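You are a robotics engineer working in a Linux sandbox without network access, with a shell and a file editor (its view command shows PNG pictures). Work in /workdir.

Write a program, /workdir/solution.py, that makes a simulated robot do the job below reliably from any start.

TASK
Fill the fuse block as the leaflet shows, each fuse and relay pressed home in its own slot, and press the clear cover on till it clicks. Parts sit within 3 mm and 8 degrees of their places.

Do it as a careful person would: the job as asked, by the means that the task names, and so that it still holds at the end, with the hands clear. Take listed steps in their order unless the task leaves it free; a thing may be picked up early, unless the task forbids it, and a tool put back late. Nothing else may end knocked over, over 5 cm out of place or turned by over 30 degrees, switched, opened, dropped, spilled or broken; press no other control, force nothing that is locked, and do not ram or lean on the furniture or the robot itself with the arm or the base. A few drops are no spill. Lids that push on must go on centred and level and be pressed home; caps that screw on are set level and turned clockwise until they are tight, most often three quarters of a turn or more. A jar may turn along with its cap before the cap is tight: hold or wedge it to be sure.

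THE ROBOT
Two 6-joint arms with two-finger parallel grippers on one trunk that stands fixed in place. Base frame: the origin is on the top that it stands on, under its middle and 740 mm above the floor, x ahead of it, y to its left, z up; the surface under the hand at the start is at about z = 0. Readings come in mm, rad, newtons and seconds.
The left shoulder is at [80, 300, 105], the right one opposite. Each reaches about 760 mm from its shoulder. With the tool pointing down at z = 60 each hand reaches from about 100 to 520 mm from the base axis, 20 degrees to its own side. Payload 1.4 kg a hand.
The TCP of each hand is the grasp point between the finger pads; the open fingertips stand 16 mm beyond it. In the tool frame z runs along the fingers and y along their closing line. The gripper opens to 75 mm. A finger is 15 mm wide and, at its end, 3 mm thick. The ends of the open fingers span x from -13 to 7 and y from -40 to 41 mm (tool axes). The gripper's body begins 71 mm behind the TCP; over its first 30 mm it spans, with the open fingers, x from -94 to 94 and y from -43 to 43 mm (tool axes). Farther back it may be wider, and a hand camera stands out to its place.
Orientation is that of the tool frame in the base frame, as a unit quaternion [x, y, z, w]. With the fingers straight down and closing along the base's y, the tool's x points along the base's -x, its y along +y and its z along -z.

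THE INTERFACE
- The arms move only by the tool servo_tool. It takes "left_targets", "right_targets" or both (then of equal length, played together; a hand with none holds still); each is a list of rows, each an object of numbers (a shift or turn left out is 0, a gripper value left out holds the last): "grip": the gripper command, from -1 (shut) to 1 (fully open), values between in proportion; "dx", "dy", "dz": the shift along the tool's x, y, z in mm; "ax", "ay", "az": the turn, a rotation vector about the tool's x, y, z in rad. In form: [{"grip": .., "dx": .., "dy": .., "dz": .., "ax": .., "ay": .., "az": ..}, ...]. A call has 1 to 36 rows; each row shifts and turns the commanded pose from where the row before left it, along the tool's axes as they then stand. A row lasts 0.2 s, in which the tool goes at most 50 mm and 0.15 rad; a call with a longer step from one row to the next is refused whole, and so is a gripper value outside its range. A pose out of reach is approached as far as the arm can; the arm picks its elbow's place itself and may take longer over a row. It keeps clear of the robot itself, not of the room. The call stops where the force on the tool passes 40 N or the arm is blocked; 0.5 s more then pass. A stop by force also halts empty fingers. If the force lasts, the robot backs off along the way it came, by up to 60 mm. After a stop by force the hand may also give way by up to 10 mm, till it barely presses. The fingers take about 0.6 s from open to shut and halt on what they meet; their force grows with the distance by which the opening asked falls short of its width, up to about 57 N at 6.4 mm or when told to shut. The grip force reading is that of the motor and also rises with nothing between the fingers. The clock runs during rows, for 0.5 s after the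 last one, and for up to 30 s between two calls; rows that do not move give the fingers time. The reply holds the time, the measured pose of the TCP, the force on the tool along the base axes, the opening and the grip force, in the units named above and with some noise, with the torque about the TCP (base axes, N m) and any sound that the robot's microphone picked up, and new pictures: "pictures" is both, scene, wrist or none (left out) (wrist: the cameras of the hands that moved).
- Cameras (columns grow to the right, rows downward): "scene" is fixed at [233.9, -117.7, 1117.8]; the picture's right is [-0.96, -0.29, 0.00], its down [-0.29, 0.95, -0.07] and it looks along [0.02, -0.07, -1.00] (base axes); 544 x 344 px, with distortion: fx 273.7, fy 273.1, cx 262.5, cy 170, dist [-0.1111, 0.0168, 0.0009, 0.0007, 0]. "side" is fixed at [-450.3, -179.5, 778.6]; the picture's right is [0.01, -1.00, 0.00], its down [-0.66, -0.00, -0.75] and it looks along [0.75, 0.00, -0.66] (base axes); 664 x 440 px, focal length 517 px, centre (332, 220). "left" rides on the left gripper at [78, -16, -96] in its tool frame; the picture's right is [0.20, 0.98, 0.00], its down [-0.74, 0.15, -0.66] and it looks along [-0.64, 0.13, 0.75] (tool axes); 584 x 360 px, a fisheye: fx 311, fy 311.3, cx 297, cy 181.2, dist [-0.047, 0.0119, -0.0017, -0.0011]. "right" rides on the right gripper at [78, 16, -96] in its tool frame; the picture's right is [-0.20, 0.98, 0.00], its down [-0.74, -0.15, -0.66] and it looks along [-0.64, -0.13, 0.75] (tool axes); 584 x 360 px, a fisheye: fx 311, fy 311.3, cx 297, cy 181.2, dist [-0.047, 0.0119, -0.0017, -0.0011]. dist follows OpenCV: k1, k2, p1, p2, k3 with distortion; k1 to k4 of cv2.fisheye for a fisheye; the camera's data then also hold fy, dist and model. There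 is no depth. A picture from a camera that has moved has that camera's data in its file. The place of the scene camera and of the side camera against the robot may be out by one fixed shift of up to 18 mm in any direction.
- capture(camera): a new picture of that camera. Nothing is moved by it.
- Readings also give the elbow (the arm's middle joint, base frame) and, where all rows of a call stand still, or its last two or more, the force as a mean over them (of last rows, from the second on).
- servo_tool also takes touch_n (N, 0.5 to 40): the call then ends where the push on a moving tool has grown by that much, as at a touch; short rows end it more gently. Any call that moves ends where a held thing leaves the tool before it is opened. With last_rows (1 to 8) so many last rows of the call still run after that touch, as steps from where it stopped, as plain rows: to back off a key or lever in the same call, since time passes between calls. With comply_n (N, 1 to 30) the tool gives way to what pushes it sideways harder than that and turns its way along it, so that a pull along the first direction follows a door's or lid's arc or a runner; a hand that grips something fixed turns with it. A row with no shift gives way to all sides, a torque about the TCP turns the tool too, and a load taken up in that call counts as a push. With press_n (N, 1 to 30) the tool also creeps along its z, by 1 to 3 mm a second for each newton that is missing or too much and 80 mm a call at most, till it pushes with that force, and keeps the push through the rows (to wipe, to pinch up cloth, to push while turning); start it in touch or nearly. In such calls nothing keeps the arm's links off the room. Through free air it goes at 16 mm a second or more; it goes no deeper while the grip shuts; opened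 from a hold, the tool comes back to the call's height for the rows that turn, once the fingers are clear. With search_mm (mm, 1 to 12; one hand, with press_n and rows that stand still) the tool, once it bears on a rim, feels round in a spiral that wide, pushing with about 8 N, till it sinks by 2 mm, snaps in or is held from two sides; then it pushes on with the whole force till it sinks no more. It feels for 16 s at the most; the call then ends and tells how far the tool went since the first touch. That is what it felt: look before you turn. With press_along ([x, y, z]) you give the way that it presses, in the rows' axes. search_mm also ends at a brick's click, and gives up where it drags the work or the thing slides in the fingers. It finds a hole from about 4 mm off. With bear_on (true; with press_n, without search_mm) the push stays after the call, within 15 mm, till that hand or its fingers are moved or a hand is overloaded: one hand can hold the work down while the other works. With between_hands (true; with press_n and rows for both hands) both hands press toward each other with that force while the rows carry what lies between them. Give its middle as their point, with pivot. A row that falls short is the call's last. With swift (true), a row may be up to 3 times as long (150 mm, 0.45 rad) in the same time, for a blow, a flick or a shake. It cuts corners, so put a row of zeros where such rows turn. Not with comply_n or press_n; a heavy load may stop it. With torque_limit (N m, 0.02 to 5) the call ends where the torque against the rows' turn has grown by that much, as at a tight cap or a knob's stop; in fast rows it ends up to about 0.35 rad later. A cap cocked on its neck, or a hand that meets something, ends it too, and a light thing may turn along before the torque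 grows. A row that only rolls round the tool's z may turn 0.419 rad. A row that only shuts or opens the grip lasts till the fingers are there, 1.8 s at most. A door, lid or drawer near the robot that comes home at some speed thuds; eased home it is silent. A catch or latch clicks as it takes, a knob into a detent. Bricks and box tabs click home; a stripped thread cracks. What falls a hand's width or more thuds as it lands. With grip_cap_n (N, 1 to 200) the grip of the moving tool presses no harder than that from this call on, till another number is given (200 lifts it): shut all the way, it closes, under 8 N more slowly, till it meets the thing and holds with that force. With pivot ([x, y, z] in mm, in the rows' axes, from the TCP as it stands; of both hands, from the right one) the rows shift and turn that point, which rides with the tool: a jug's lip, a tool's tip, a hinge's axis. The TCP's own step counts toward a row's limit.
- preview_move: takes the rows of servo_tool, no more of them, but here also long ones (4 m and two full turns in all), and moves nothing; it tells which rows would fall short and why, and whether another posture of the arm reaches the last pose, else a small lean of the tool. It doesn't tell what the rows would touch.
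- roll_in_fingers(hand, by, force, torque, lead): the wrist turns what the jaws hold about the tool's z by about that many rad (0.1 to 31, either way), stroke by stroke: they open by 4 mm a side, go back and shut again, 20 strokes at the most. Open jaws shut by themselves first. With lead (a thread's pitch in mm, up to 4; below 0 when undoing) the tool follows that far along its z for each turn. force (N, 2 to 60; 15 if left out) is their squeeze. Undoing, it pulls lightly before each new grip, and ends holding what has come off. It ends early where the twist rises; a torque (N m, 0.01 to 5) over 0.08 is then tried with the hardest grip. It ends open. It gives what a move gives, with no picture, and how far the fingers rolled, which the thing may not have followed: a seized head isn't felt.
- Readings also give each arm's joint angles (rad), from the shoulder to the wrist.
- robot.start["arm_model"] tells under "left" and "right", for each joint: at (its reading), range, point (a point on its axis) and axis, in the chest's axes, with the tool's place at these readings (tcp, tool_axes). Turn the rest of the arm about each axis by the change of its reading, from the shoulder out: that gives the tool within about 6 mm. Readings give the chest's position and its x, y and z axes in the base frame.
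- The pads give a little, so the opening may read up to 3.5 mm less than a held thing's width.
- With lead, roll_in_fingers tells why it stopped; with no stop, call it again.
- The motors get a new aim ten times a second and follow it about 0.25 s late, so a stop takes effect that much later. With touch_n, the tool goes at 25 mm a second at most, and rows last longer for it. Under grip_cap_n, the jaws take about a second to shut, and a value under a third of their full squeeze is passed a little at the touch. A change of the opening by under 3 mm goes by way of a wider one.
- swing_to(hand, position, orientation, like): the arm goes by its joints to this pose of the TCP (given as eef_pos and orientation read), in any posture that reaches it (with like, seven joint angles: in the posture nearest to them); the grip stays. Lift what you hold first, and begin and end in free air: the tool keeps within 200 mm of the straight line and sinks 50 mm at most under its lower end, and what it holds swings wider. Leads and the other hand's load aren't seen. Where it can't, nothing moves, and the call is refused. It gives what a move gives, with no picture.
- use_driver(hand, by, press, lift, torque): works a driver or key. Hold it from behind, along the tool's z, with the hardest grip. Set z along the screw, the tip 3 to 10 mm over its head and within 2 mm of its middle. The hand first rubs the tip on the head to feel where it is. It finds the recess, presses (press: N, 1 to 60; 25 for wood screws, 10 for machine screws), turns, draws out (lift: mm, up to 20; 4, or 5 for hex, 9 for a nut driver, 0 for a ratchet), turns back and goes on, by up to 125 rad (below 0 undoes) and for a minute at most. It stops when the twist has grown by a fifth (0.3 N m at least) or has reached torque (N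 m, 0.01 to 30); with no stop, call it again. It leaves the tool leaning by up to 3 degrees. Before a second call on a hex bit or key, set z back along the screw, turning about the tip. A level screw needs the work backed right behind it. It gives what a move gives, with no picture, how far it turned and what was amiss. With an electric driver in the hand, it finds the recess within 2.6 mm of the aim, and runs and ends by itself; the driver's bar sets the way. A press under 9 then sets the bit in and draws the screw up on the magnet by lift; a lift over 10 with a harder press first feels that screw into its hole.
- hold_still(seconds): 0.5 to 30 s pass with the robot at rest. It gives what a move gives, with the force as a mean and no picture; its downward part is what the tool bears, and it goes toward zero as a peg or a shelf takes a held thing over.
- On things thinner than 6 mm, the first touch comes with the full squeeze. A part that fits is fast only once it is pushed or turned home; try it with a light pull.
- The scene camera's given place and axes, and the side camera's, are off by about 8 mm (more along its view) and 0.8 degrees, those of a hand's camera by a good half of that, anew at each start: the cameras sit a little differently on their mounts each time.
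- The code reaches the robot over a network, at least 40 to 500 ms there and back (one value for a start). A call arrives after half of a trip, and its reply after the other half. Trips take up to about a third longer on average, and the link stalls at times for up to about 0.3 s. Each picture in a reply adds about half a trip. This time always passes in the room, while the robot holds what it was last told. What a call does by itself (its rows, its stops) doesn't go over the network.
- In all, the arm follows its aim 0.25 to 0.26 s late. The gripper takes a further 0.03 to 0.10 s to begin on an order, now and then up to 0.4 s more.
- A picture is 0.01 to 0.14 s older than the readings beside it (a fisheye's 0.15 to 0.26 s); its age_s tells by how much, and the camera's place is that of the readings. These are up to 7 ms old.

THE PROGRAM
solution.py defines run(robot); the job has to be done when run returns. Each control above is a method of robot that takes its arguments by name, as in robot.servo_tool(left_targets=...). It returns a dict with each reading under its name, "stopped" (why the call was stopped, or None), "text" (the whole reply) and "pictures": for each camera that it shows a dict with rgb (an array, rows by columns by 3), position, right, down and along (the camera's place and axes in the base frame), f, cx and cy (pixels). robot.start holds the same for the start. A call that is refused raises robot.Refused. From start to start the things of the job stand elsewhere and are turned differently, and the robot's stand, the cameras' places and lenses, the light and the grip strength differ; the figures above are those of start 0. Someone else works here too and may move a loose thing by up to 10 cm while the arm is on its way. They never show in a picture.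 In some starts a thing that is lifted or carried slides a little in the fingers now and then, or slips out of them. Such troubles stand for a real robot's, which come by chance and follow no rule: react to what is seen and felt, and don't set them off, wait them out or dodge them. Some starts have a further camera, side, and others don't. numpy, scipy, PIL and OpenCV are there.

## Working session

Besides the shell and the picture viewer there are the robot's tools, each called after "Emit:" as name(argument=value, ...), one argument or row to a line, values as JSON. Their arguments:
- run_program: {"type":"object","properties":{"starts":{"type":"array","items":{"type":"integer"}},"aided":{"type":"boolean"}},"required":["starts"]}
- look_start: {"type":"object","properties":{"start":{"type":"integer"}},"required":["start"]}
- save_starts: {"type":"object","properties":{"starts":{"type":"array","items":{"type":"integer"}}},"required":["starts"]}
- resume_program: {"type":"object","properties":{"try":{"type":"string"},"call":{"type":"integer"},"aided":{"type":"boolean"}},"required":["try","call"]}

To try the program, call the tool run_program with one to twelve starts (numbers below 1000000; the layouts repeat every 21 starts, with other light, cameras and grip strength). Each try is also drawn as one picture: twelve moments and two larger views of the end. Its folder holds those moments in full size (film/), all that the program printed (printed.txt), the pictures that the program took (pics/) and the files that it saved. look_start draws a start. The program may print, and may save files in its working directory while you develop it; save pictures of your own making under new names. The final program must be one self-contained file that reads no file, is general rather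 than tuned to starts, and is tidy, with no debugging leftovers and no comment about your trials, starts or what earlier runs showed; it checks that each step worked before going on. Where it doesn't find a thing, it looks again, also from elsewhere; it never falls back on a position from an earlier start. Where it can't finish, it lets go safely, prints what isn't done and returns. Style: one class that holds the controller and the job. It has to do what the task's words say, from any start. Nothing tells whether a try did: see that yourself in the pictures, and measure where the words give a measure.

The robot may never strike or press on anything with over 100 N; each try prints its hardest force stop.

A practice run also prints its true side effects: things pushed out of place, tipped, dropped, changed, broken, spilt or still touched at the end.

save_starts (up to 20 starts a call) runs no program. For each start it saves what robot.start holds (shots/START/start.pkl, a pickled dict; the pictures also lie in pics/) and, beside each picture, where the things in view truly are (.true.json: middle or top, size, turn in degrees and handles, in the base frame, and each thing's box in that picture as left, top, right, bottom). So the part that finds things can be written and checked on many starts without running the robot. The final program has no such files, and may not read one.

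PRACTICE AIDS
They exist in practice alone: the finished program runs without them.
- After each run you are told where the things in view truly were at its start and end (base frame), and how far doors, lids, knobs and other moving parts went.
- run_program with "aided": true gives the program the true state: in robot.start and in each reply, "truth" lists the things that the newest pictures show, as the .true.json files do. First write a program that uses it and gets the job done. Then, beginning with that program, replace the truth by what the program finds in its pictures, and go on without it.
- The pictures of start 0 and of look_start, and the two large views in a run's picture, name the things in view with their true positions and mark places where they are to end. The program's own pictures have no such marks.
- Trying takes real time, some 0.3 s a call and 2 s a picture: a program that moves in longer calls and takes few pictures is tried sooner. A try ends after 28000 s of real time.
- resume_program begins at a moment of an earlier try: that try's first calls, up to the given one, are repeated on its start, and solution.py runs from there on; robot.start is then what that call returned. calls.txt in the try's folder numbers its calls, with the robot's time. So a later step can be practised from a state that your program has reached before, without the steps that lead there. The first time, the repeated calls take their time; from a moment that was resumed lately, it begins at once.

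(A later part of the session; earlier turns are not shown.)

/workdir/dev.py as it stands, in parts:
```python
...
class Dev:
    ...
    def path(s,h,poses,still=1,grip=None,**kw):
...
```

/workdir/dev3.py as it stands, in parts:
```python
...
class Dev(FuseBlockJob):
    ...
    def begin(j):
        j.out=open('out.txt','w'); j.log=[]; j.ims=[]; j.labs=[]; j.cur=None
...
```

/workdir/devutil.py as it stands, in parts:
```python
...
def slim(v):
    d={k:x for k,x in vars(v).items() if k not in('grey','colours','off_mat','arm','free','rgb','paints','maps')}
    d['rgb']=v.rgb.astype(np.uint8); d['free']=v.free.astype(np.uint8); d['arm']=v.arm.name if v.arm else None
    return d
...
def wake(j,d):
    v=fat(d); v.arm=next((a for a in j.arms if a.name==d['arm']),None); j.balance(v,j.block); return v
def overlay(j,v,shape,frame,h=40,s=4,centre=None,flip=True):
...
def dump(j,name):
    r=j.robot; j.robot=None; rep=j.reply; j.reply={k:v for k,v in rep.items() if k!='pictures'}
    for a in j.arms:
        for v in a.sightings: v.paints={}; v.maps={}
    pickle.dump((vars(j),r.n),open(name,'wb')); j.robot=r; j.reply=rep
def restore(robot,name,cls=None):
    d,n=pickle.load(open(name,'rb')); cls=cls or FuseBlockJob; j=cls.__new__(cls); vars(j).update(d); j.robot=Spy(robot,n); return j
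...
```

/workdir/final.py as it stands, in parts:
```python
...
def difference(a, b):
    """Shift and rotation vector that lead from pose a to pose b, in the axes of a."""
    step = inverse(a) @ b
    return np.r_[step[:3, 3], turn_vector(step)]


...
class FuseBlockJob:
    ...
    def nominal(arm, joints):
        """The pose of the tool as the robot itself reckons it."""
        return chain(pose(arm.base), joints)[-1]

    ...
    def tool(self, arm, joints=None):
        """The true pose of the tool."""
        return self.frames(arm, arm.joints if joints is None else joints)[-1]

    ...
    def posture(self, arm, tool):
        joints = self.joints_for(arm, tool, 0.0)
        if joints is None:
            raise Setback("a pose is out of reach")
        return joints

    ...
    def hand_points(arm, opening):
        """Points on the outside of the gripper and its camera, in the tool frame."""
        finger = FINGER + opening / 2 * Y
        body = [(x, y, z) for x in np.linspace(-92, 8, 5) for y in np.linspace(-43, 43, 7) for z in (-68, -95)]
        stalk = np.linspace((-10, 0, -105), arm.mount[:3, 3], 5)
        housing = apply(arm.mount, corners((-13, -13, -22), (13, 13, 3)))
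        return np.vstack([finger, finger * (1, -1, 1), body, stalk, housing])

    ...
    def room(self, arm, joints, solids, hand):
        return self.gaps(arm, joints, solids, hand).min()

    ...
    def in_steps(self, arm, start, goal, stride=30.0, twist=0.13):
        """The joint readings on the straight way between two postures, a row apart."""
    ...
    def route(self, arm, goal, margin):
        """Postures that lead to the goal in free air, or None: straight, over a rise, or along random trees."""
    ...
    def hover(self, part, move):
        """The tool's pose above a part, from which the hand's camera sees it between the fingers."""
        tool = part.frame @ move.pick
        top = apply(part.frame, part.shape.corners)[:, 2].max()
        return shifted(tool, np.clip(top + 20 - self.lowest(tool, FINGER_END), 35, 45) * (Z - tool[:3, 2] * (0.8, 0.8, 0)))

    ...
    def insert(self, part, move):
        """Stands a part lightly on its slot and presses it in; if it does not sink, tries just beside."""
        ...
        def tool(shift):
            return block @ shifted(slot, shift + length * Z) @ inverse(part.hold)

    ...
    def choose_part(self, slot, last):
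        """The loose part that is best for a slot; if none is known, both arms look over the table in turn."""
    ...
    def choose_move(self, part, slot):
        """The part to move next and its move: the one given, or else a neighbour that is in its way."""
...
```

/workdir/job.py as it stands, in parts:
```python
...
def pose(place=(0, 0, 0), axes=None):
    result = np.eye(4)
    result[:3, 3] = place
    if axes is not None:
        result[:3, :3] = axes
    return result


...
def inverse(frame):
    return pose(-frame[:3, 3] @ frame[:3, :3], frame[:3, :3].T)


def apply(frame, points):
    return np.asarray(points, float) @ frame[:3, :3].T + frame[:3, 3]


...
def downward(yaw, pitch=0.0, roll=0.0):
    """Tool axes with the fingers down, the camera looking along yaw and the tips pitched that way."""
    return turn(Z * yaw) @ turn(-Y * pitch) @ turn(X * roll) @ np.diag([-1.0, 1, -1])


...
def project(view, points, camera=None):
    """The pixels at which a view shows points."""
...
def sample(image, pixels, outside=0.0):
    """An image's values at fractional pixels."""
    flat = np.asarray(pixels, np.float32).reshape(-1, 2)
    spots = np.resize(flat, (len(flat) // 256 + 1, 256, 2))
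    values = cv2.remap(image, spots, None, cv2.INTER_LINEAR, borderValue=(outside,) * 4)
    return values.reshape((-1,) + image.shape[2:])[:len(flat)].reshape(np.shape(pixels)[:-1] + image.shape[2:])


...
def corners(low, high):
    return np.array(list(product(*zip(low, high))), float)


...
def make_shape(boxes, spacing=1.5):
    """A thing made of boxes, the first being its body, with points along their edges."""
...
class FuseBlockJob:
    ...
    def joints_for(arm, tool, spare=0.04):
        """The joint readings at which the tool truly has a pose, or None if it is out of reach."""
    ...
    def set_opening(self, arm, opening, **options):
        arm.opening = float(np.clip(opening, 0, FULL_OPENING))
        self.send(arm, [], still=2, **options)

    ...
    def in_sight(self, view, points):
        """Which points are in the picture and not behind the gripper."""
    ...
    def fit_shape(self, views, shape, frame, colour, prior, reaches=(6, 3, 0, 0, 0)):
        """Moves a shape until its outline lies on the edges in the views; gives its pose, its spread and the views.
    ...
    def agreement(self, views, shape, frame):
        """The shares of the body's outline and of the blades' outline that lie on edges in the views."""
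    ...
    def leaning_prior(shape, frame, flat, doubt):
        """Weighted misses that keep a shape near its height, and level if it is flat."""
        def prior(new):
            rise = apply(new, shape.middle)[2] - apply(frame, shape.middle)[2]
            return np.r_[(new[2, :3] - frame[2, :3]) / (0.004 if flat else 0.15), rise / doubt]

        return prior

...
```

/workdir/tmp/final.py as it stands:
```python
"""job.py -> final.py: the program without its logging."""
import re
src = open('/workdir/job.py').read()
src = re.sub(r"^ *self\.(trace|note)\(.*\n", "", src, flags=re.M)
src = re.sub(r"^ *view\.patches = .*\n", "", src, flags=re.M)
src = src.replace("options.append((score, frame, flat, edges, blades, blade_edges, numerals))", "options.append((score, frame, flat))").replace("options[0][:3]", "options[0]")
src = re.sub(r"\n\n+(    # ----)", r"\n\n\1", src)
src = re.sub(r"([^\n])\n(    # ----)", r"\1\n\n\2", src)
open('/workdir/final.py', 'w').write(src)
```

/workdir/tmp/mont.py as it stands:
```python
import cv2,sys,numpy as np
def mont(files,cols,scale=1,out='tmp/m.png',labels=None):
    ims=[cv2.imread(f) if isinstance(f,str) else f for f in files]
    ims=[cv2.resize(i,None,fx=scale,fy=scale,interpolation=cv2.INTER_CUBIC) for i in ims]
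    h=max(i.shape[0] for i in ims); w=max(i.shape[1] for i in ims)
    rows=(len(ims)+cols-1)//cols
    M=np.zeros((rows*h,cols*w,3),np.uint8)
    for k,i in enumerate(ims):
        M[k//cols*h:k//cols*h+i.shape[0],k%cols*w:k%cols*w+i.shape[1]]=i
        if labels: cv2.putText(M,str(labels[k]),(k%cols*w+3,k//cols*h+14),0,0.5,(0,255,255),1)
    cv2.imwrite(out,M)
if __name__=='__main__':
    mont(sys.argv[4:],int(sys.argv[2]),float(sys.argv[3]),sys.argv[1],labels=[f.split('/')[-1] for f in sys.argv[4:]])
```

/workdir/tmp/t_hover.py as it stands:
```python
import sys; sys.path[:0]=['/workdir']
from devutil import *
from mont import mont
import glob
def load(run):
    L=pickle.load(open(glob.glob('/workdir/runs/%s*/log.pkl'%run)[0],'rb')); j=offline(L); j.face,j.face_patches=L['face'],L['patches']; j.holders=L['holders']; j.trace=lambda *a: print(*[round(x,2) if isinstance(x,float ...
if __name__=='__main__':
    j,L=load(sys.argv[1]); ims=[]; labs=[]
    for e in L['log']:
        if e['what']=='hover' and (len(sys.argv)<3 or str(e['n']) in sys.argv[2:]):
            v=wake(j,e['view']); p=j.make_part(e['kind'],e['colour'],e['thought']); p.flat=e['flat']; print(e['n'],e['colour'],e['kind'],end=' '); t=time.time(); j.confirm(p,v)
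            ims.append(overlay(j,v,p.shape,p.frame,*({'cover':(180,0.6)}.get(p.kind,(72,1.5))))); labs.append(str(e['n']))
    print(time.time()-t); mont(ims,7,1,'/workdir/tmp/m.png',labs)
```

View /workdir/tmp/m.png

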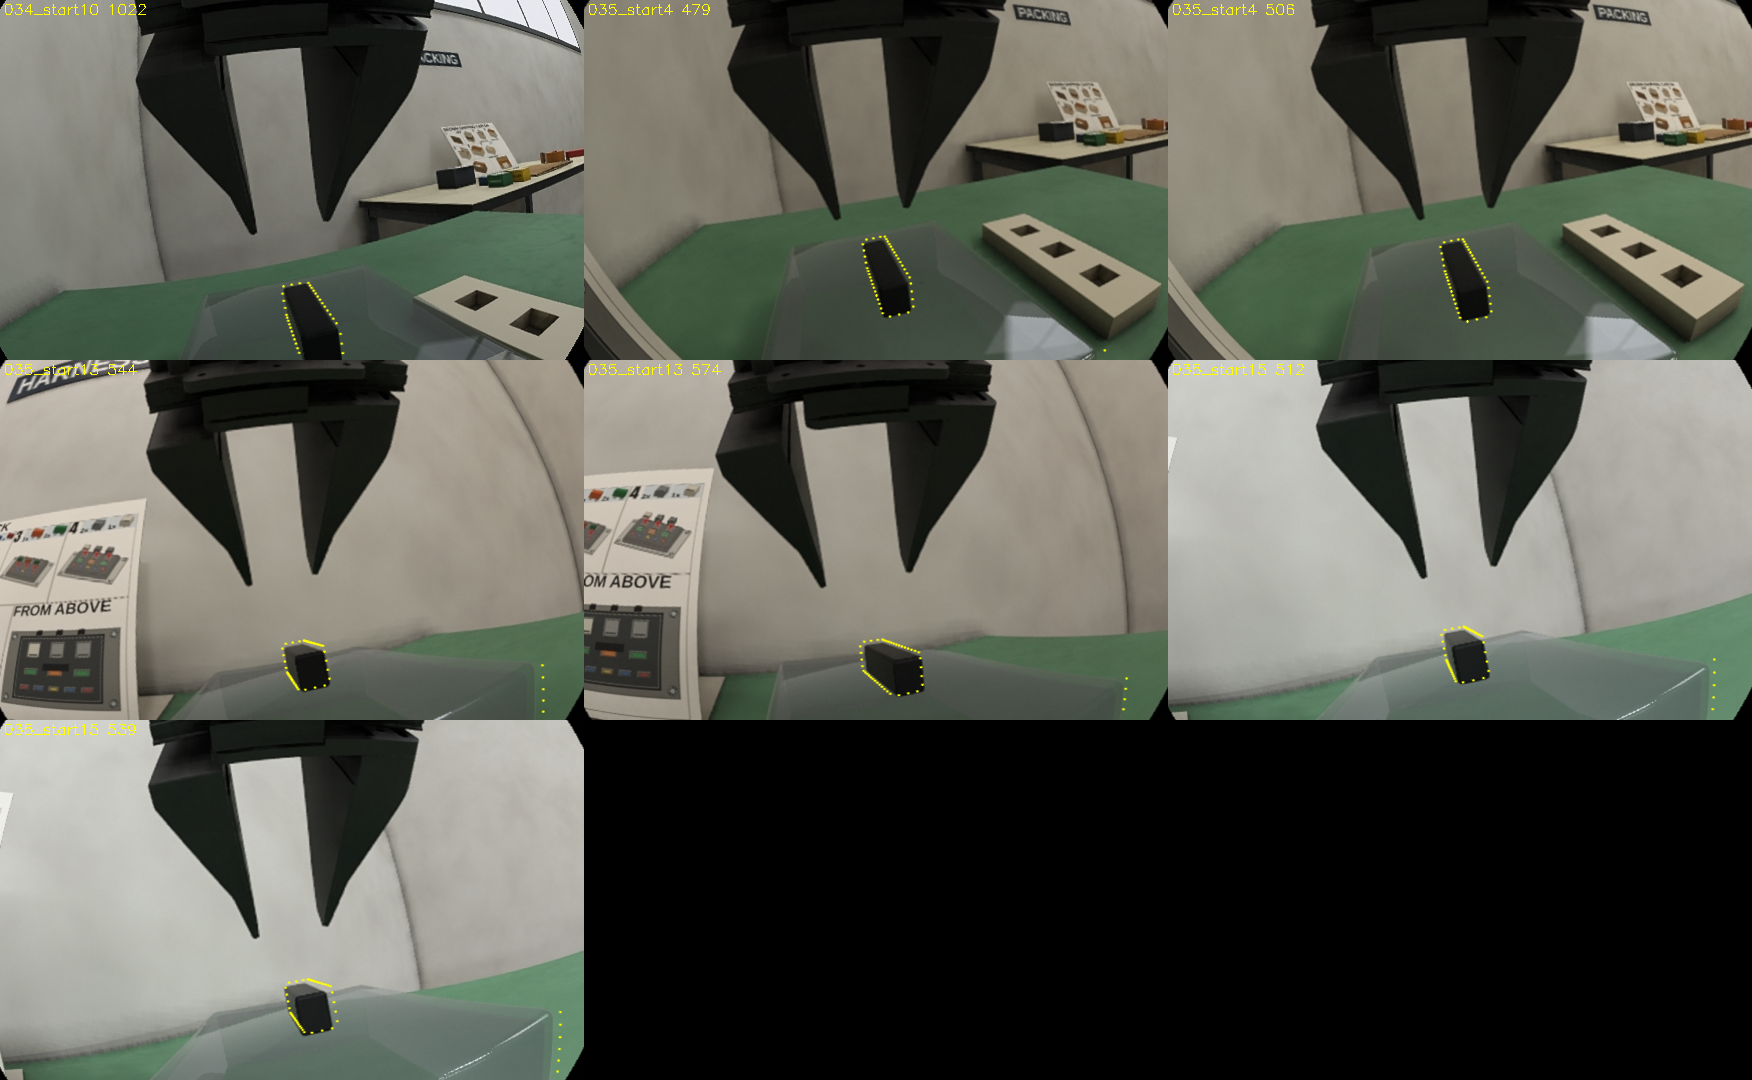

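```bash
cd /workdir && cat > tmp/t_cov2.py <<'EOF'
import sys; sys.path[:0]=['/workdir','/workdir/tmp']
from t_hover import *
ims=[];labs=[]
for run in ('034_start10','035_start4','035_start13','035_start15'):
    j,L=load(run); es=[e for e in L['log'] if e['what'] in('hover','held') and e['kind']=='cover']
    for e in es[:2]:
        v=wake(j,e['view']); ims.append(overlay(j,v,SHAPES['cover'],e['frame'],60,3.5)); labs.append('%s %d'%(run,e['n']))
        f=e['frame']; eye=apply(inverse(f),v.pose[:3,3]); 
        for name,p in (('top',(0,0,18)),('end',(30*np.sign(eye[0]),0,9)),('side',(0,7*np.sign(eye[1]),9))): print(run,name,sample(v.colours,project(v,apply(f,[p])))[0].round(),end='; ')
        print(eye.round())
mont(ims,4,1,'/workdir/tmp/m.png',labs)
EOF
python3 tmp/t_cov2.py
```

```text
034_start10 top [27. 29. 28.]; 034_start10 end [7. 9. 8.]; 034_start10 side [46. 54. 47.]; [131. -15.  70.]
034_start10 top [68. 76. 65.]; 034_start10 end [19. 23. 20.]; 034_start10 side [41. 50. 42.]; [126. -16.  19.]
035_start4 top [28. 30. 30.]; 035_start4 end [11. 14. 13.]; 035_start4 side [45. 52. 47.]; [-149.   19.   84.]
035_start4 top [29. 31. 30.]; 035_start4 end [12. 15. 15.]; 035_start4 side [62. 72. 66.]; [-146.   16.   84.]
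035_start13 top [94. 91. 81.]; 035_start13 end [17. 17. 16.]; 035_start13 side [53. 54. 46.]; [-165.   19.   32.]
035_start13 top [86. 87. 86.]; 035_start13 end [23. 25. 28.]; 035_start13 side [42. 45. 45.]; [-155.   46.   47.]
035_start15 top [79. 85. 79.]; 035_start15 end [23. 27. 26.]; 035_start15 side [81. 95. 85.]; [-157.   15.   35.]
035_start15 top [ 99. 101.  99.]; 035_start15 end [24. 28. 28.]; 035_start15 side [64. 72. 66.]; [-155.   19.   33.]
```

View /workdir/tmp/m.png

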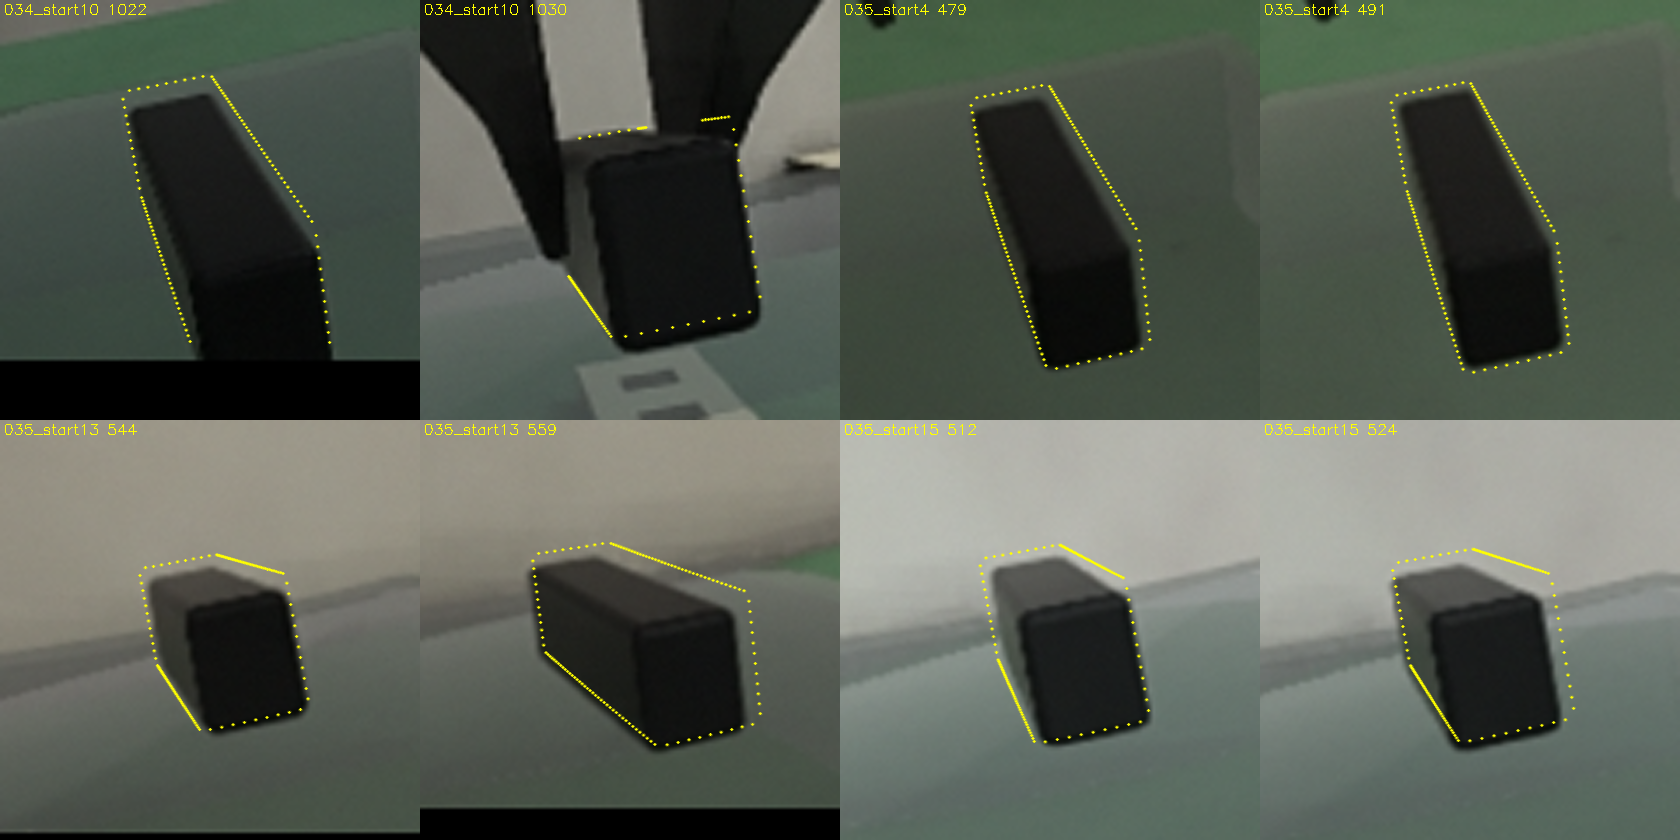

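```bash
cd /workdir && cat > tmp/t_cov3.py <<'EOF'
import sys; sys.path[:0]=['/workdir','/workdir/tmp']
from t_hover import *
data=[]
for run in ('034_start10','035_start4','035_start13','035_start15','035_start5','035_start0','035_start14'):
    j,L=load(run); 
    es=[e for e in L['log'] if e['what']=='hover' and e['kind']=='cover']
    f=es[0]['thought'] if es else L['cover'].frame
    seen=set(); vs=[]
    for e in L['log']:
        for d in e.get('views',[]):
            k=d['pose'].tobytes()
            if k in seen: continue
            seen.add(k); c=apply(f,(0,0,9)); s=d['pose'][:3,3]-c
            if np.linalg.norm(s)<330 and s[2]>60:
                v=wake(j,d)
                if j.in_sight(v,apply(f,corners(*box((70,24,20))))).all() and sample(v.free,project(v,c[None]))[0]>.9: vs.append(v)
    print(run,len(vs),[int(np.linalg.norm(v.pose[:3,3]-f[:3,3])) for v in vs])
    data+=[(j,v,f,run) for v in vs[:3]]+[(j,wake(j,e['view']),e['thought'],run+'h') for e in es[:2]]
    del L
pickle.dump([(j,slim(v),f,run) for j,v,f,run in [(Record(arms=j.arms,block=j.block,leaflet=j.leaflet),v,f,run) for j,v,f,run in data]],open('tmp/cov.pkl','wb'))
for size in [(60,14,18),(59,13,17.5),(58,13,17),(58,12.4,17.2),(57,12,17),(59,12,16)]:
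    S=make_shape([box(size)]); out=[]; ims=[]
    for j,v,f,run in data:
        g=j.fit_shape([v],S,f,'black',j.leaning_prior(S,f,True,1.5),(0,)*8)[0]
        out.append(j.agreement([v],S,g)[0])
    print(size,np.mean(out).round(2),np.array(out))
EOF
python3 tmp/t_cov3.py
```

```text
034_start10 1 [282]
035_start4 0 []
035_start13 1 [273]
035_start15 0 []
035_start5 0 []
035_start0 0 []
035_start14 0 []
(60, 14, 18) 0.78 [0.87 0.93 0.84 0.7  0.79 0.95 0.51 0.92 0.48]
(59, 13, 17.5) 0.92 [0.88 0.96 0.89 0.79 0.95 0.95 0.98 0.93 0.98]
(58, 13, 17) 0.93 [0.94 0.96 0.9  0.78 0.97 0.97 0.97 0.95 0.97]
(58, 12.4, 17.2) 0.84 [0.72 0.97 0.87 0.71 0.96 0.95 0.98 0.86 0.5 ]
(57, 12, 17) 0.82 [0.56 0.97 0.8  0.77 0.96 0.93 0.98 0.86 0.56]
(59, 12, 16) 0.83 [0.58 0.94 0.75 0.79 0.98 0.96 0.98 0.92 0.54]
```

```bash
cd /workdir && cat > flt.sh <<'EOF'
# sh flt.sh RUN : the log without its chatter
grep -v "scan\|peak\|worths\|miss\|resolve\|None \['stops so far[^,]*,[^,]*'\]" /workdir/runs/$1/out.txt | cut -c1-190
EOF
sh flt.sh 035_start0 | grep -v "press\|note\|held" | awk '/maxi at/{f=1} f' | head -75; sh flt.sh 035_start0 | head -4
```

```text
MOVE n 187 t 453 green maxi at [-110.   73.  -22.] right  x 13 10 open 43.20 43.20 HOME [-58. -10.   0.]
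      confirm 0.26 0.44 0.20 [ 0.09  0.52 -0.09  0.84 -0.31  0.4 ]
       T-me [0.6 1.9 0.2] yaw 142.0 tilt 22 (me 23)
RECOVER 190 it does not lie as thought w 43.10 False
FIND AGAIN 191 green maxi
   parts rg[223, -175] rw[112, -132] rg[392, 25] mg[-130, -145]/90 mg[-110, 73]/23 mo[-363, 195]/90 cb[235, 97]
MOVE n 204 t 498 green maxi at [-110.   73.  -22.] right  x 13 10 open 43.20 43.20 HOME [-58. -10.   0.]
      confirm 0.33 0.35 0.20 [-1.02  0.22 -0.11  0.25  0.26  0.99]
       T-me [0.2 1.7 0.1] yaw 142.0 tilt 22 (me 23)
RECOVER 207 it does not lie as thought w 43.10 False
FIND AGAIN 208 green maxi
   parts rg[223, -175] rw[112, -132] rg[392, 25] mg[-130, -145]/90 mg[-111, 73]/23 mo[-363, 195]/90 cb[235, 97]
MOVE n 217 t 532 green maxi at [-111.   73.  -22.] right  x 13 10 open 43.20 43.20 HOME [-58. -10.   0.]
      confirm 0.29 0.35 0.20 [-0.01  0.21 -0.06  0.29 -0.36  0.11]
       T-me [0.4 1.1 0.3] yaw 142.0 tilt 22 (me 23)
RECOVER 220 it does not lie as thought w 43.30 False
FIND AGAIN 221 green maxi
   parts rg[223, -175] rw[112, -132] rg[392, 25] mg[-130, -145]/90 mg[-110, 74]?/23 mo[-363, 195]/90 cb[235, 97]
MOVE n 233 t 572 green maxi at [-130. -145.  -40.] right  x 0 0 open 43.20 43.20 to [-11.  34.   4.]
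      confirm 0.73 0.56 0.91 [-0.54  0.1   0.53 -0.04 -0.21  0.01]
       T-me [ 2.2 -2.5  0.7] yaw -154.0 tilt 90 (me 90)
      closed 28.20 [0.37 0.49 0.04]
MOVE n 245 t 603 green maxi at [-1. 33.  4.] right  x 40 50 open 39.20 43.20 HOME [-58. -10.   0.]
      confirm 0.36 0.64 0.90 [ 0.6   0.09 -1.02 -0.01 -0.05  0.01]
       T-me [1.2 0.3 0.6] yaw 41.0 tilt 90 (me 90)
      closed 27.90 [-0.47  0.38  0.38]
      ! 274 664 None ['heard: snap'] w 0.00
   HOME 667
MOVE n 276 t 667 orange maxi at [-363.  195.  -40.] right  z 30 30 open 35.60 35.60 to [-11.  35.   4.]
      confirm 0.60 0.92 0.78 [-1.34 -0.02 -1.49  0.02 -0.66 -0.01]
       T-me [-0.5 -0.7  0.6] yaw 61.0 tilt 90 (me 90)
      closed 0.00 [ 0.53 -0.12 -0.44]
RECOVER 285 the fingers did not close on it squarely w 36.00 False
FIND AGAIN 286 orange maxi
   parts rg[223, -175] rw[112, -132] rg[392, 25] mg[-110, 74]?/23 mo[-363, 193]/90 cb[235, 97]
MOVE n 316 t 793 orange maxi at [-363.  193.  -39.] right  z 30 30 open 35.60 35.60 to [ 225. -244.  -40.]
      confirm 0.69 0.80 0.75 [ 0.51 -0.6  -0.29 -0.11 -0.7  -0.15]
       T-me [-2.1  0.7  0.9] yaw 61.0 tilt 90 (me 90)
      closed 0.00 [ 1.69  1.95 -0.35]
RECOVER 329 the fingers did not close on it squarely w 36.20 False
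FIND AGAIN 330 orange maxi
   parts rg[223, -175] rw[112, -132] rg[392, 25] mg[-110, 74]?/23 mo[-404, 219]/90 cb[235, 97]
MOVE n 340 t 880 orange maxi at [-404.  219.  -39.] left  z 30 30 open 35.60 35.60 to [-24.  33.   4.]
      confirm 0.92 0.92 0.93 [-1.66  0.02  0.42  0.   -0.16  0.  ]
       T-me [-2.8 -0.6  0.3] yaw 60.0 tilt 90 (me 90)
      closed 0.20 [ 0.03  0.22 -0.47]
RECOVER 349 the fingers did not close on it squarely w 35.80 False
FIND AGAIN 350 orange maxi
   parts rg[223, -175] rw[112, -132] rg[392, 25] mg[-110, 74]?/23 mo[-403, 219]/90 cb[235, 97]
MOVE n 356 t 917 orange maxi at [-403.  219.  -40.] left  z 30 30 open 35.60 35.60 to [-24.  33.   4.]
      confirm 0.95 0.96 0.93 [-0.98  0.02 -0.87 -0.01  0.14  0.  ]
       T-me [-2.5 -1.4  0.5] yaw 60.0 tilt 90 (me 90)
      closed 0.00 [ 0.88  0.42 -0.37]
RECOVER 366 the fingers did not close on it squarely w 35.90 False
FIND AGAIN 367 orange maxi
   parts rg[223, -175] rw[112, -132] rg[392, 25] mg[-110, 74]?/23 mo[-404, 217]?/90 cb[235, 97]
MOVE n 379 t 972 orange maxi at [-404.  217.  -39.] left  z 30 30 open 35.60 35.60 to [-24.  33.   4.]
      confirm 0.92 0.97 0.94 [ 0.51 -0.02 -0.37 -0.02  0.11 -0.  ]
       T-me [-2.4 -2.   0.5] yaw 60.0 tilt 90 (me 90)
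      closed 0.30 [ 0.42 -0.12 -0.49]
RECOVER 388 the fingers did not close on it squarely w 35.90 False
FIND AGAIN 388 orange maxi
   parts rg[223, -175] rw[112, -132] rg[392, 25] mg[-110, 74]?/23 mo[-405, 219]?/90 cb[235, 97]
MOVE n 401 t 1024 orange maxi at [-405.  219.  -40.] left  z 30 30 open 35.60 35.60 to [-24.  33.   4.]
      confirm 0.93 0.97 0.95 [-0.63 -0.03 -0.06 -0.01 -0.33  0.01]
       T-me [-2.5 -1.9  0.6] yaw 60.0 tilt 90 (me 90)
      closed 0.00 [ 0.58  0.55 -0.21]
RECOVER 411 the fingers did not close on it squarely w 36.40 False
FIND AGAIN 411 orange maxi
   parts rg[223, -175] rw[112, -132] rg[392, 25] mg[-110, 74]?/23 mo[-404, 218]?/90 cb[235, 97]
MOVE n 423 t 1081 green maxi at [-110.   74.  -22.] right  x 13 10 open 43.20 43.20 HOME [ 58. -10.   0.]
      confirm 0.25 0.34 0.20 [-1.08 -0.54  0.24  0.29 -0.79 -0.5 ]
       T-me [-0.6  1.7 -0.1] yaw 142.0 tilt 22 (me 23)
RECOVER 429 it does not lie as thought w 43.10 False
FIND AGAIN 430 green maxi
start 20:56:58
SURVEY 24 64
   parts rg[223, -175] rw[112, -132] rg[392, 25] mg[-130, -145]/90 mg[-110, 73]/23 mo[-363, 195]/90 sr[-69, 135] sr[-36, 95] sb[6, 143] sb[-141, 19] sy[-329, 52] cb[235, 97]
MOVE n 85 t 221 red small at [-69. 135. -31.] right  x 0 0 open 33.10 33.10 HOME [-70. -41.   0.]
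```

```bash
cd /workdir && cat > tmp/t_show.py <<'EOF'
# python3 tmp/t_show.py RUN half scale n...  : logged views with overlays
import sys; sys.path[:0]=['/workdir','/workdir/tmp']
from t_hover import *
j,L=load(sys.argv[1]); h,s=int(sys.argv[2]),float(sys.argv[3]); ims=[];labs=[]
for e in L['log']:
    if str(e['n']) in sys.argv[4:]:
        for d in e.get('views',[e.get('view')]):
            ims.append(overlay(j,wake(j,d),SHAPES[e['kind']],e['frame'],h,s)); labs.append('%d %s'%(e['n'],e['what']))
mont(ims,min(len(ims),int(1500/(2*h*s))),1,'/workdir/tmp/m.png',labs)
EOF
python3 tmp/t_show.py 035_start0 75 2.4 190 207 220 429; sh flt.sh 035_start0 | head -8 | tail -3; grep -n "n 276" -A12 runs/035_start0/out.txt | cut -c1-150;  sed -n 280,287p runs/035_start0/calls.txt | cut -c1-300
```

```text
       T-me [0.3 2.7 0.6] yaw 166.0 tilt 0 (me 0)
      closed 17.60 [ 0.12 -0.35 -1.1 ]
      held False 29 moved [-0.23 -0.   -1.42] [ 0.08 -1.49 -0.14] [0.69 0.61] w 17.60 T-me [ 2.2  0.3 -1.2] yaw 136.0 tilt 0 (me 2)
214:MOVE n 276 t 667 orange maxi at [-363.  195.  -40.] right  z 30 30 open 35.60 35.60 to [-11.  35.   4.]
215-      confirm 0.60 0.92 0.78 [-1.34 -0.02 -1.49  0.02 -0.66 -0.01]
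216-       T-me [-0.5 -0.7  0.6] yaw 61.0 tilt 90 (me 90)
217-      miss [14.06 10.82 36.14]
218-      miss [ 5.69 13.1  24.22]
219-      miss [ 3.57 13.3  19.28]
220-      closed 0.00 [ 0.53 -0.12 -0.44]
221-RECOVER 285 the fingers did not close on it squarely w 36.00 False
222-FIND AGAIN 286 orange maxi
223-      worths []
224-      worths [1.16]
225-      worths [1.16 1.09]
226-      resolve maxi orange True [1.12 0.54 0.53 1.47 0.74 0.8  0.85 0.05] True
280 678.9 s servo_tool
281 681.1 s servo_tool
282 683.4 s servo_tool
283 685.4 s servo_tool
284 687.2 s servo_tool
285 688.7 s servo_tool
286 690.5 s servo_tool
287 691.7 s servo_tool
```

View /workdir/tmp/m.png

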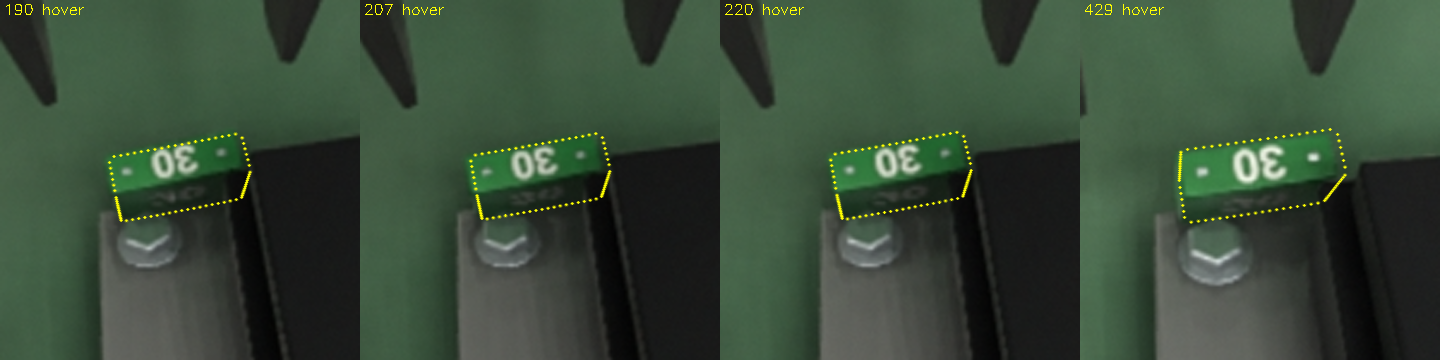

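```bash
cd /workdir; grep -n "orange maxi at" -A7 runs/035_start0/out.txt | grep "MOVE\|miss\|closed\|!" | cut -c1-150; ls runs/035_start0/film; cat tmp/mont.py
```

```text
214:MOVE n 276 t 667 orange maxi at [-363.  195.  -40.] right  z 30 30 open 35.60 35.60 to [-11.  35.   4.]
217-      miss [14.06 10.82 36.14]
218-      miss [ 5.69 13.1  24.22]
219-      miss [ 3.57 13.3  19.28]
220-      closed 0.00 [ 0.53 -0.12 -0.44]
228:MOVE n 316 t 793 orange maxi at [-363.  193.  -39.] right  z 30 30 open 35.60 35.60 to [ 225. -244.  -40.]
231-      miss [-9.4 25.1 -9.1]
232-      miss [-5.97 24.8  -5.84]
233-      miss [-3.   23.66 -6.15]
234-      closed 0.00 [ 1.69  1.95 -0.35]
242:MOVE n 340 t 880 orange maxi at [-404.  219.  -39.] left  z 30 30 open 35.60 35.60 to [-24.  33.   4.]
245-      miss [  1.32 -17.87  24.59]
246-      miss [  1.31 -17.87  24.52]
247-      miss [ -0.82 -16.34  25.43]
248-      closed 0.20 [ 0.03  0.22 -0.47]
256:MOVE n 356 t 917 orange maxi at [-403.  219.  -40.] left  z 30 30 open 35.60 35.60 to [-24.  33.   4.]
259-      miss [ 43.84 -13.57  62.82]
260-      miss [ 32.78 -21.17  55.13]
261-      miss [ 32.2  -21.98  55.51]
262-      closed 0.00 [ 0.88  0.42 -0.37]
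271:MOVE n 379 t 972 orange maxi at [-404.  217.  -39.] left  z 30 30 open 35.60 35.60 to [-24.  33.   4.]
274-      miss [ 63.49 -13.48  82.4 ]
275-      miss [ 61.85 -11.53  81.96]
276-      miss [ 62.26 -13.29  82.67]
277-      closed 0.30 [ 0.42 -0.12 -0.49]
287:MOVE n 401 t 1024 orange maxi at [-405.  219.  -40.] left  z 30 30 open 35.60 35.60 to [-24.  33.   4.]
290-      miss [ 71.48 -11.21  87.47]
291-      miss [ 72.39 -10.44  87.61]
292-      miss [ 72.91 -10.5   87.59]
293-      closed 0.00 [ 0.58  0.55 -0.21]
369:MOVE n 495 t 1251 orange maxi at [-404.  218.  -40.] left  z 30 30 open 35.60 35.60 to [-24.  33.   4.]
380:MOVE n 513 t 1287 orange maxi at [-404.  218.  -40.] left  z 30 30 open 35.60 35.60 to [-24.  33.   4.]
391:MOVE n 529 t 1311 orange maxi at [-404.  218.  -40.] left  z 30 30 open 35.60 35.60 to [-24.  33.   4.]
402:MOVE n 545 t 1334 orange maxi at [-404.  218.  -40.] left  z 30 30 open 35.60 35.60 to [-24.  33.   4.]
413:MOVE n 560 t 1355 orange maxi at [-404.  218.  -40.] left  z 30 30 open 35.60 35.60 to [-24.  33.   4.]
424:MOVE n 577 t 1380 orange maxi at [-404.  218.  -40.] left  z 30 30 open 35.60 35.60 to [-24.  33.   4.]
00_0s.png
01_72s.png
02_109s.png
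03_181s.png
04_285s.png
05_394s.png
06_608s.png
07_805s.png
08_991s.png
09_1223s.png
10_1431s.png
11_1716s.png
import cv2,sys,numpy as np
def mont(files,cols,scale=1,out='tmp/m.png',labels=None):
    ims=[cv2.imread(f) if isinstance(f,str) else f for f in files]
    ims=[cv2.resize(i,None,fx=scale,fy=scale,interpolation=cv2.INTER_CUBIC) for i in ims]
    h=max(i.shape[0] for i in ims); w=max(i.shape[1] for i in ims)
    rows=(len(ims)+cols-1)//cols
    M=np.zeros((rows*h,cols*w,3),np.uint8)
    for k,i in enumerate(ims):
        M[k//cols*h:k//cols*h+i.shape[0],k%cols*w:k%cols*w+i.shape[1]]=i
        if labels: cv2.putText(M,str(labels[k]),(k%cols*w+3,k//cols*h+14),0,0.5,(0,255,255),1)
    cv2.imwrite(out,M)
if __name__=='__main__':
    mont(sys.argv[4:],int(sys.argv[2]),float(sys.argv[3]),sys.argv[1],labels=[f.split('/')[-1] for f in sys.argv[4:]])
```

View /workdir/runs/035_start0/film.png

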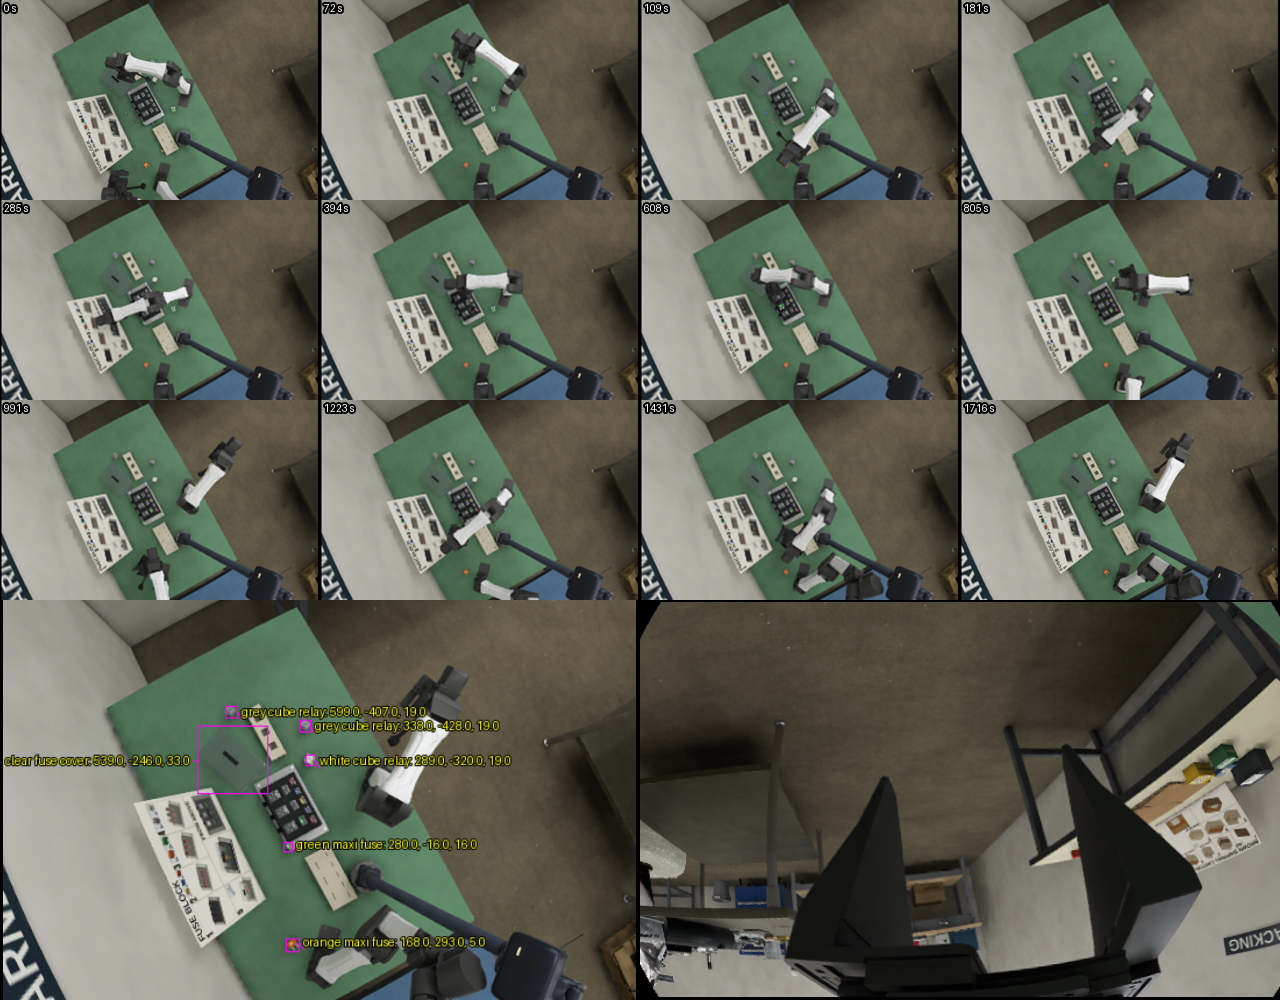

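```bash
cd /workdir
cat > e3.py <<'EOF'
from dev3 import *
def rows_to(j,arm,path):
    frames=[j.nominal(arm,q) for q in [arm.command]+list(path)]
    return [dict(zip(("dx","dy","dz","ax","ay","az"),map(float,difference(a,b)))) for a,b in zip(frames,frames[1:])]
def run(robot):
    j=restore(robot,'/workdir/runs/035_start0/state_276.pkl',Dev); j.begin(); j.reply=robot.start
    slot=j.slots[6]; p=j.choose_part(slot,None); p,m=j.choose_move(p,slot); arm=m.arm
    goal=j.posture(arm,p.frame@m.pick); hov=j.posture(arm,j.hover(p,m))
    print(j.tool(arm,goal).round(2), j.room(arm,goal,[],j.hand_points(arm,m.opening)))
    stops=j.route(arm,hov,35) or j.route(arm,hov,8)
    path=[q for a,b in zip(stops,stops[1:]) for q in j.in_steps(arm,a,b,100,0.4)]+j.in_steps(arm,hov,goal,10)
    for pa in (path,[goal]):
        t=time.time(); r=robot.preview_move(right_targets=rows_to(j,arm,pa)); print(len(pa),time.time()-t,{k:v for k,v in r.items() if k not in('pictures','truth')})
EOF
cat > solution.py <<'EOF'
import sys; sys.path.insert(0,'/workdir')
from e3 import run
EOF
```

```text
(no output)
```

Emit:
resume_program(
  try="035_start0",
  call=276,
  aided=true,
)

```text
start 0: the program ran to its end; ended at 668 s after 2 calls; force stops 0; side effects: none; picture: runs/036_start0/film.png
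truly, at the start (base frame, mm): red small fuse middle [351.0, -4.0, 10.0], turned 166.0 degrees; blue small fuse middle [410.0, -51.0, 10.0], turned 127.0 degrees; yellow small fuse middle [109.0, 120.0, 10.0], turned -11.0 degrees; blue small fuse middle [218.0, -35.0, 10.0], turned 105.0 degrees; red small fuse middle [346.0, -56.0, 10.0], turned -127.0 degrees; green maxi fuse middle [280.0, -16.0, 16.0], turned 142.0 degrees; orange maxi fuse middle [180.0, 248.0, 5.0], turned 61.0 degrees; green maxi fuse middle [113.0, -166.0, 5.0], turned -154.0 degrees; white cube relay middle [289.0, -320.0, 19.0], turned -96.0 degrees; grey cube relay middle [338.0, -428.0, 19.0], turned 160.0 degrees; grey cube relay middle [599.0, -407.0, 19.0], turned 155.0 degrees; clear fuse cover middle [539.0, -246.0, 33.0], turned -25.0 degrees; relay holder middle [463.0, -371.0, 9.0], turned -45.0 degrees; leaflet middle [512.0, 83.0, 133.0], turned -47.0 degrees; fuse holder middle [110.0, 39.0, 9.0], turned -45.0 degrees
truly, at the end (base frame, mm): red small fuse middle [226.0, -128.0, 48.0], turned 135.0 degrees; blue small fuse middle [250.0, -153.0, 47.0], turned 135.0 degrees; yellow small fuse middle [275.0, -177.0, 47.0], turned 135.0 degrees; blue small fuse middle [300.0, -202.0, 47.0], turned -45.0 degrees; red small fuse middle [325.0, -227.0, 47.0], turned 135.0 degrees; green maxi fuse middle [280.0, -16.0, 16.0], turned 142.0 degrees; orange maxi fuse middle [180.0, 248.0, 5.0], turned 61.0 degrees; green maxi fuse middle [256.0, -115.0, 48.0], turned 135.0 degrees; white cube relay middle [289.0, -320.0, 19.0], turned -96.0 degrees; grey cube relay middle [338.0, -428.0, 19.0], turned 160.0 degrees; grey cube relay middle [599.0, -407.0, 19.0], turned 155.0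 degrees; clear fuse cover middle [539.0, -246.0, 33.0], turned -25.0 degrees; fuse holder middle [110.0, 39.0, 9.0], turned -45.0 degrees; leaflet middle [512.0, 83.0, 133.0], turned -47.0 degrees; relay holder middle [463.0, -371.0, 9.0], turned -45.0 degrees
[[ -0.42  -0.88   0.24 186.37]
 [ -0.76   0.48   0.44 243.09]
 [ -0.5    0.    -0.87  17.07]
 [  0.     0.     0.     1.  ]] 10.076884021323025
20 0.6931226253509521 {'stopped': None, 'text': 'right hand would fall short: row 15 (row 15: the arm would meet the other arm; short by 8.0 mm and 0.017 rad; another posture of the arm reaches the last pose)', 'right hand would fall short': 'row 15 (row 15: the arm would meet the other arm; short by 8.0 mm and 0.017 rad; another posture of the arm reaches the last pose)'}
1 0.41248583793640137 {'stopped': None, 'text': 'every row is in reach', 'every row is in reach': ''}
```

```bash
cd /workdir && cat > e3.py <<'EOF'
from dev3 import *
def rows_to(j,arm,path):
    frames=[j.nominal(arm,q) for q in [arm.command]+list(path)]
    return [dict(zip(("dx","dy","dz","ax","ay","az"),map(float,difference(a,b)))) for a,b in zip(frames,frames[1:])]
def run(robot):
    j=restore(robot,'/workdir/runs/035_start0/state_276.pkl',Dev); j.begin(); j.reply=robot.start
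    arm=j.worker; rg=np.random.default_rng(1); out=[]; t0=time.time()
    other=j.helper
    for k in range(420):
        aim=[other.base,arm.base,np.zeros(3)][k%3]*(1,1,0)
        if k%2==0 and k%6==0 and k//6==35: j.set_opening(arm,40)
        hand=j.hand_points(arm,max(arm.opening,1))
        for _ in range(3000):
            a=rg.uniform(-np.pi,np.pi); w=np.array([np.cos(a),np.sin(a),0]); 
            R=downward(rg.uniform(-np.pi,np.pi),rg.uniform(-.7,.9),rg.uniform(-.4,.4)*(rg.random()<.4)); z=rg.uniform(10,130)
            path=[]
            for d in np.arange(290,20,-4.):
                q=j.joints_for(arm,pose(aim+w*d+z*Z,R),0.03)
                if q is None:
                    if path: break
                    continue
                g=j.room(arm,q,[],hand)
                if g<60 and not path and g<45: break
                if g<60: path.append(q)
                if g<-25 or len(path)==33: break
            if len(path)>8 and j.room(arm,path[-1],[],hand)<-5: break
        else: continue
        r=robot.preview_move(right_targets=rows_to(j,arm,[path[0]]+path))
        out.append(dict(kind=k%3,path=path,text=r['text'],opening=arm.opening))
        if time.time()-t0>1200: break
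    pickle.dump((out,j.arms[0].__dict__|{'sightings':[]},j.arms[1].__dict__|{'sightings':[]}),open('/workdir/tmp/prev.pkl','wb')); print(len(out),time.time()-t0)
EOF
```

```text
(no output)
```

Emit:
resume_program(
  try="035_start0",
  call=276,
)

```text
start 0: the program ran to its end; ended at 723 s after 421 calls; force stops 0; side effects: none; picture: runs/037_start0/film.png
truly, at the start (base frame, mm): red small fuse middle [351.0, -4.0, 10.0], turned 166.0 degrees; blue small fuse middle [410.0, -51.0, 10.0], turned 127.0 degrees; yellow small fuse middle [109.0, 120.0, 10.0], turned -11.0 degrees; blue small fuse middle [218.0, -35.0, 10.0], turned 105.0 degrees; red small fuse middle [346.0, -56.0, 10.0], turned -127.0 degrees; green maxi fuse middle [280.0, -16.0, 16.0], turned 142.0 degrees; orange maxi fuse middle [180.0, 248.0, 5.0], turned 61.0 degrees; green maxi fuse middle [113.0, -166.0, 5.0], turned -154.0 degrees; white cube relay middle [289.0, -320.0, 19.0], turned -96.0 degrees; grey cube relay middle [338.0, -428.0, 19.0], turned 160.0 degrees; grey cube relay middle [599.0, -407.0, 19.0], turned 155.0 degrees; clear fuse cover middle [539.0, -246.0, 33.0], turned -25.0 degrees; relay holder middle [463.0, -371.0, 9.0], turned -45.0 degrees; leaflet middle [512.0, 83.0, 133.0], turned -47.0 degrees; fuse holder middle [110.0, 39.0, 9.0], turned -45.0 degrees
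truly, at the end (base frame, mm): red small fuse middle [226.0, -128.0, 48.0], turned 135.0 degrees; blue small fuse middle [250.0, -153.0, 47.0], turned 135.0 degrees; yellow small fuse middle [275.0, -177.0, 47.0], turned 135.0 degrees; blue small fuse middle [300.0, -202.0, 47.0], turned -45.0 degrees; red small fuse middle [325.0, -227.0, 47.0], turned 135.0 degrees; green maxi fuse middle [280.0, -16.0, 16.0], turned 142.0 degrees; orange maxi fuse middle [180.0, 248.0, 5.0], turned 61.0 degrees; green maxi fuse middle [256.0, -115.0, 48.0], turned 135.0 degrees; white cube relay middle [289.0, -320.0, 19.0], turned -96.0 degrees; grey cube relay middle [338.0, -428.0, 19.0], turned 160.0 degrees; grey cube relay middle [599.0, -407.0, 19.0], turned 155.0 degrees; clear fuse cover middle [539.0, -246.0, 33.0], turned -25.0 degrees; fuse holder middle [110.0, 39.0, 9.0], turned -45.0 degrees; leaflet middle [512.0, 83.0, 133.0], turned -47.0 degrees; relay holder middle [463.0, -371.0, 9.0], turned -45.0 degrees
420 304.05539321899414
```

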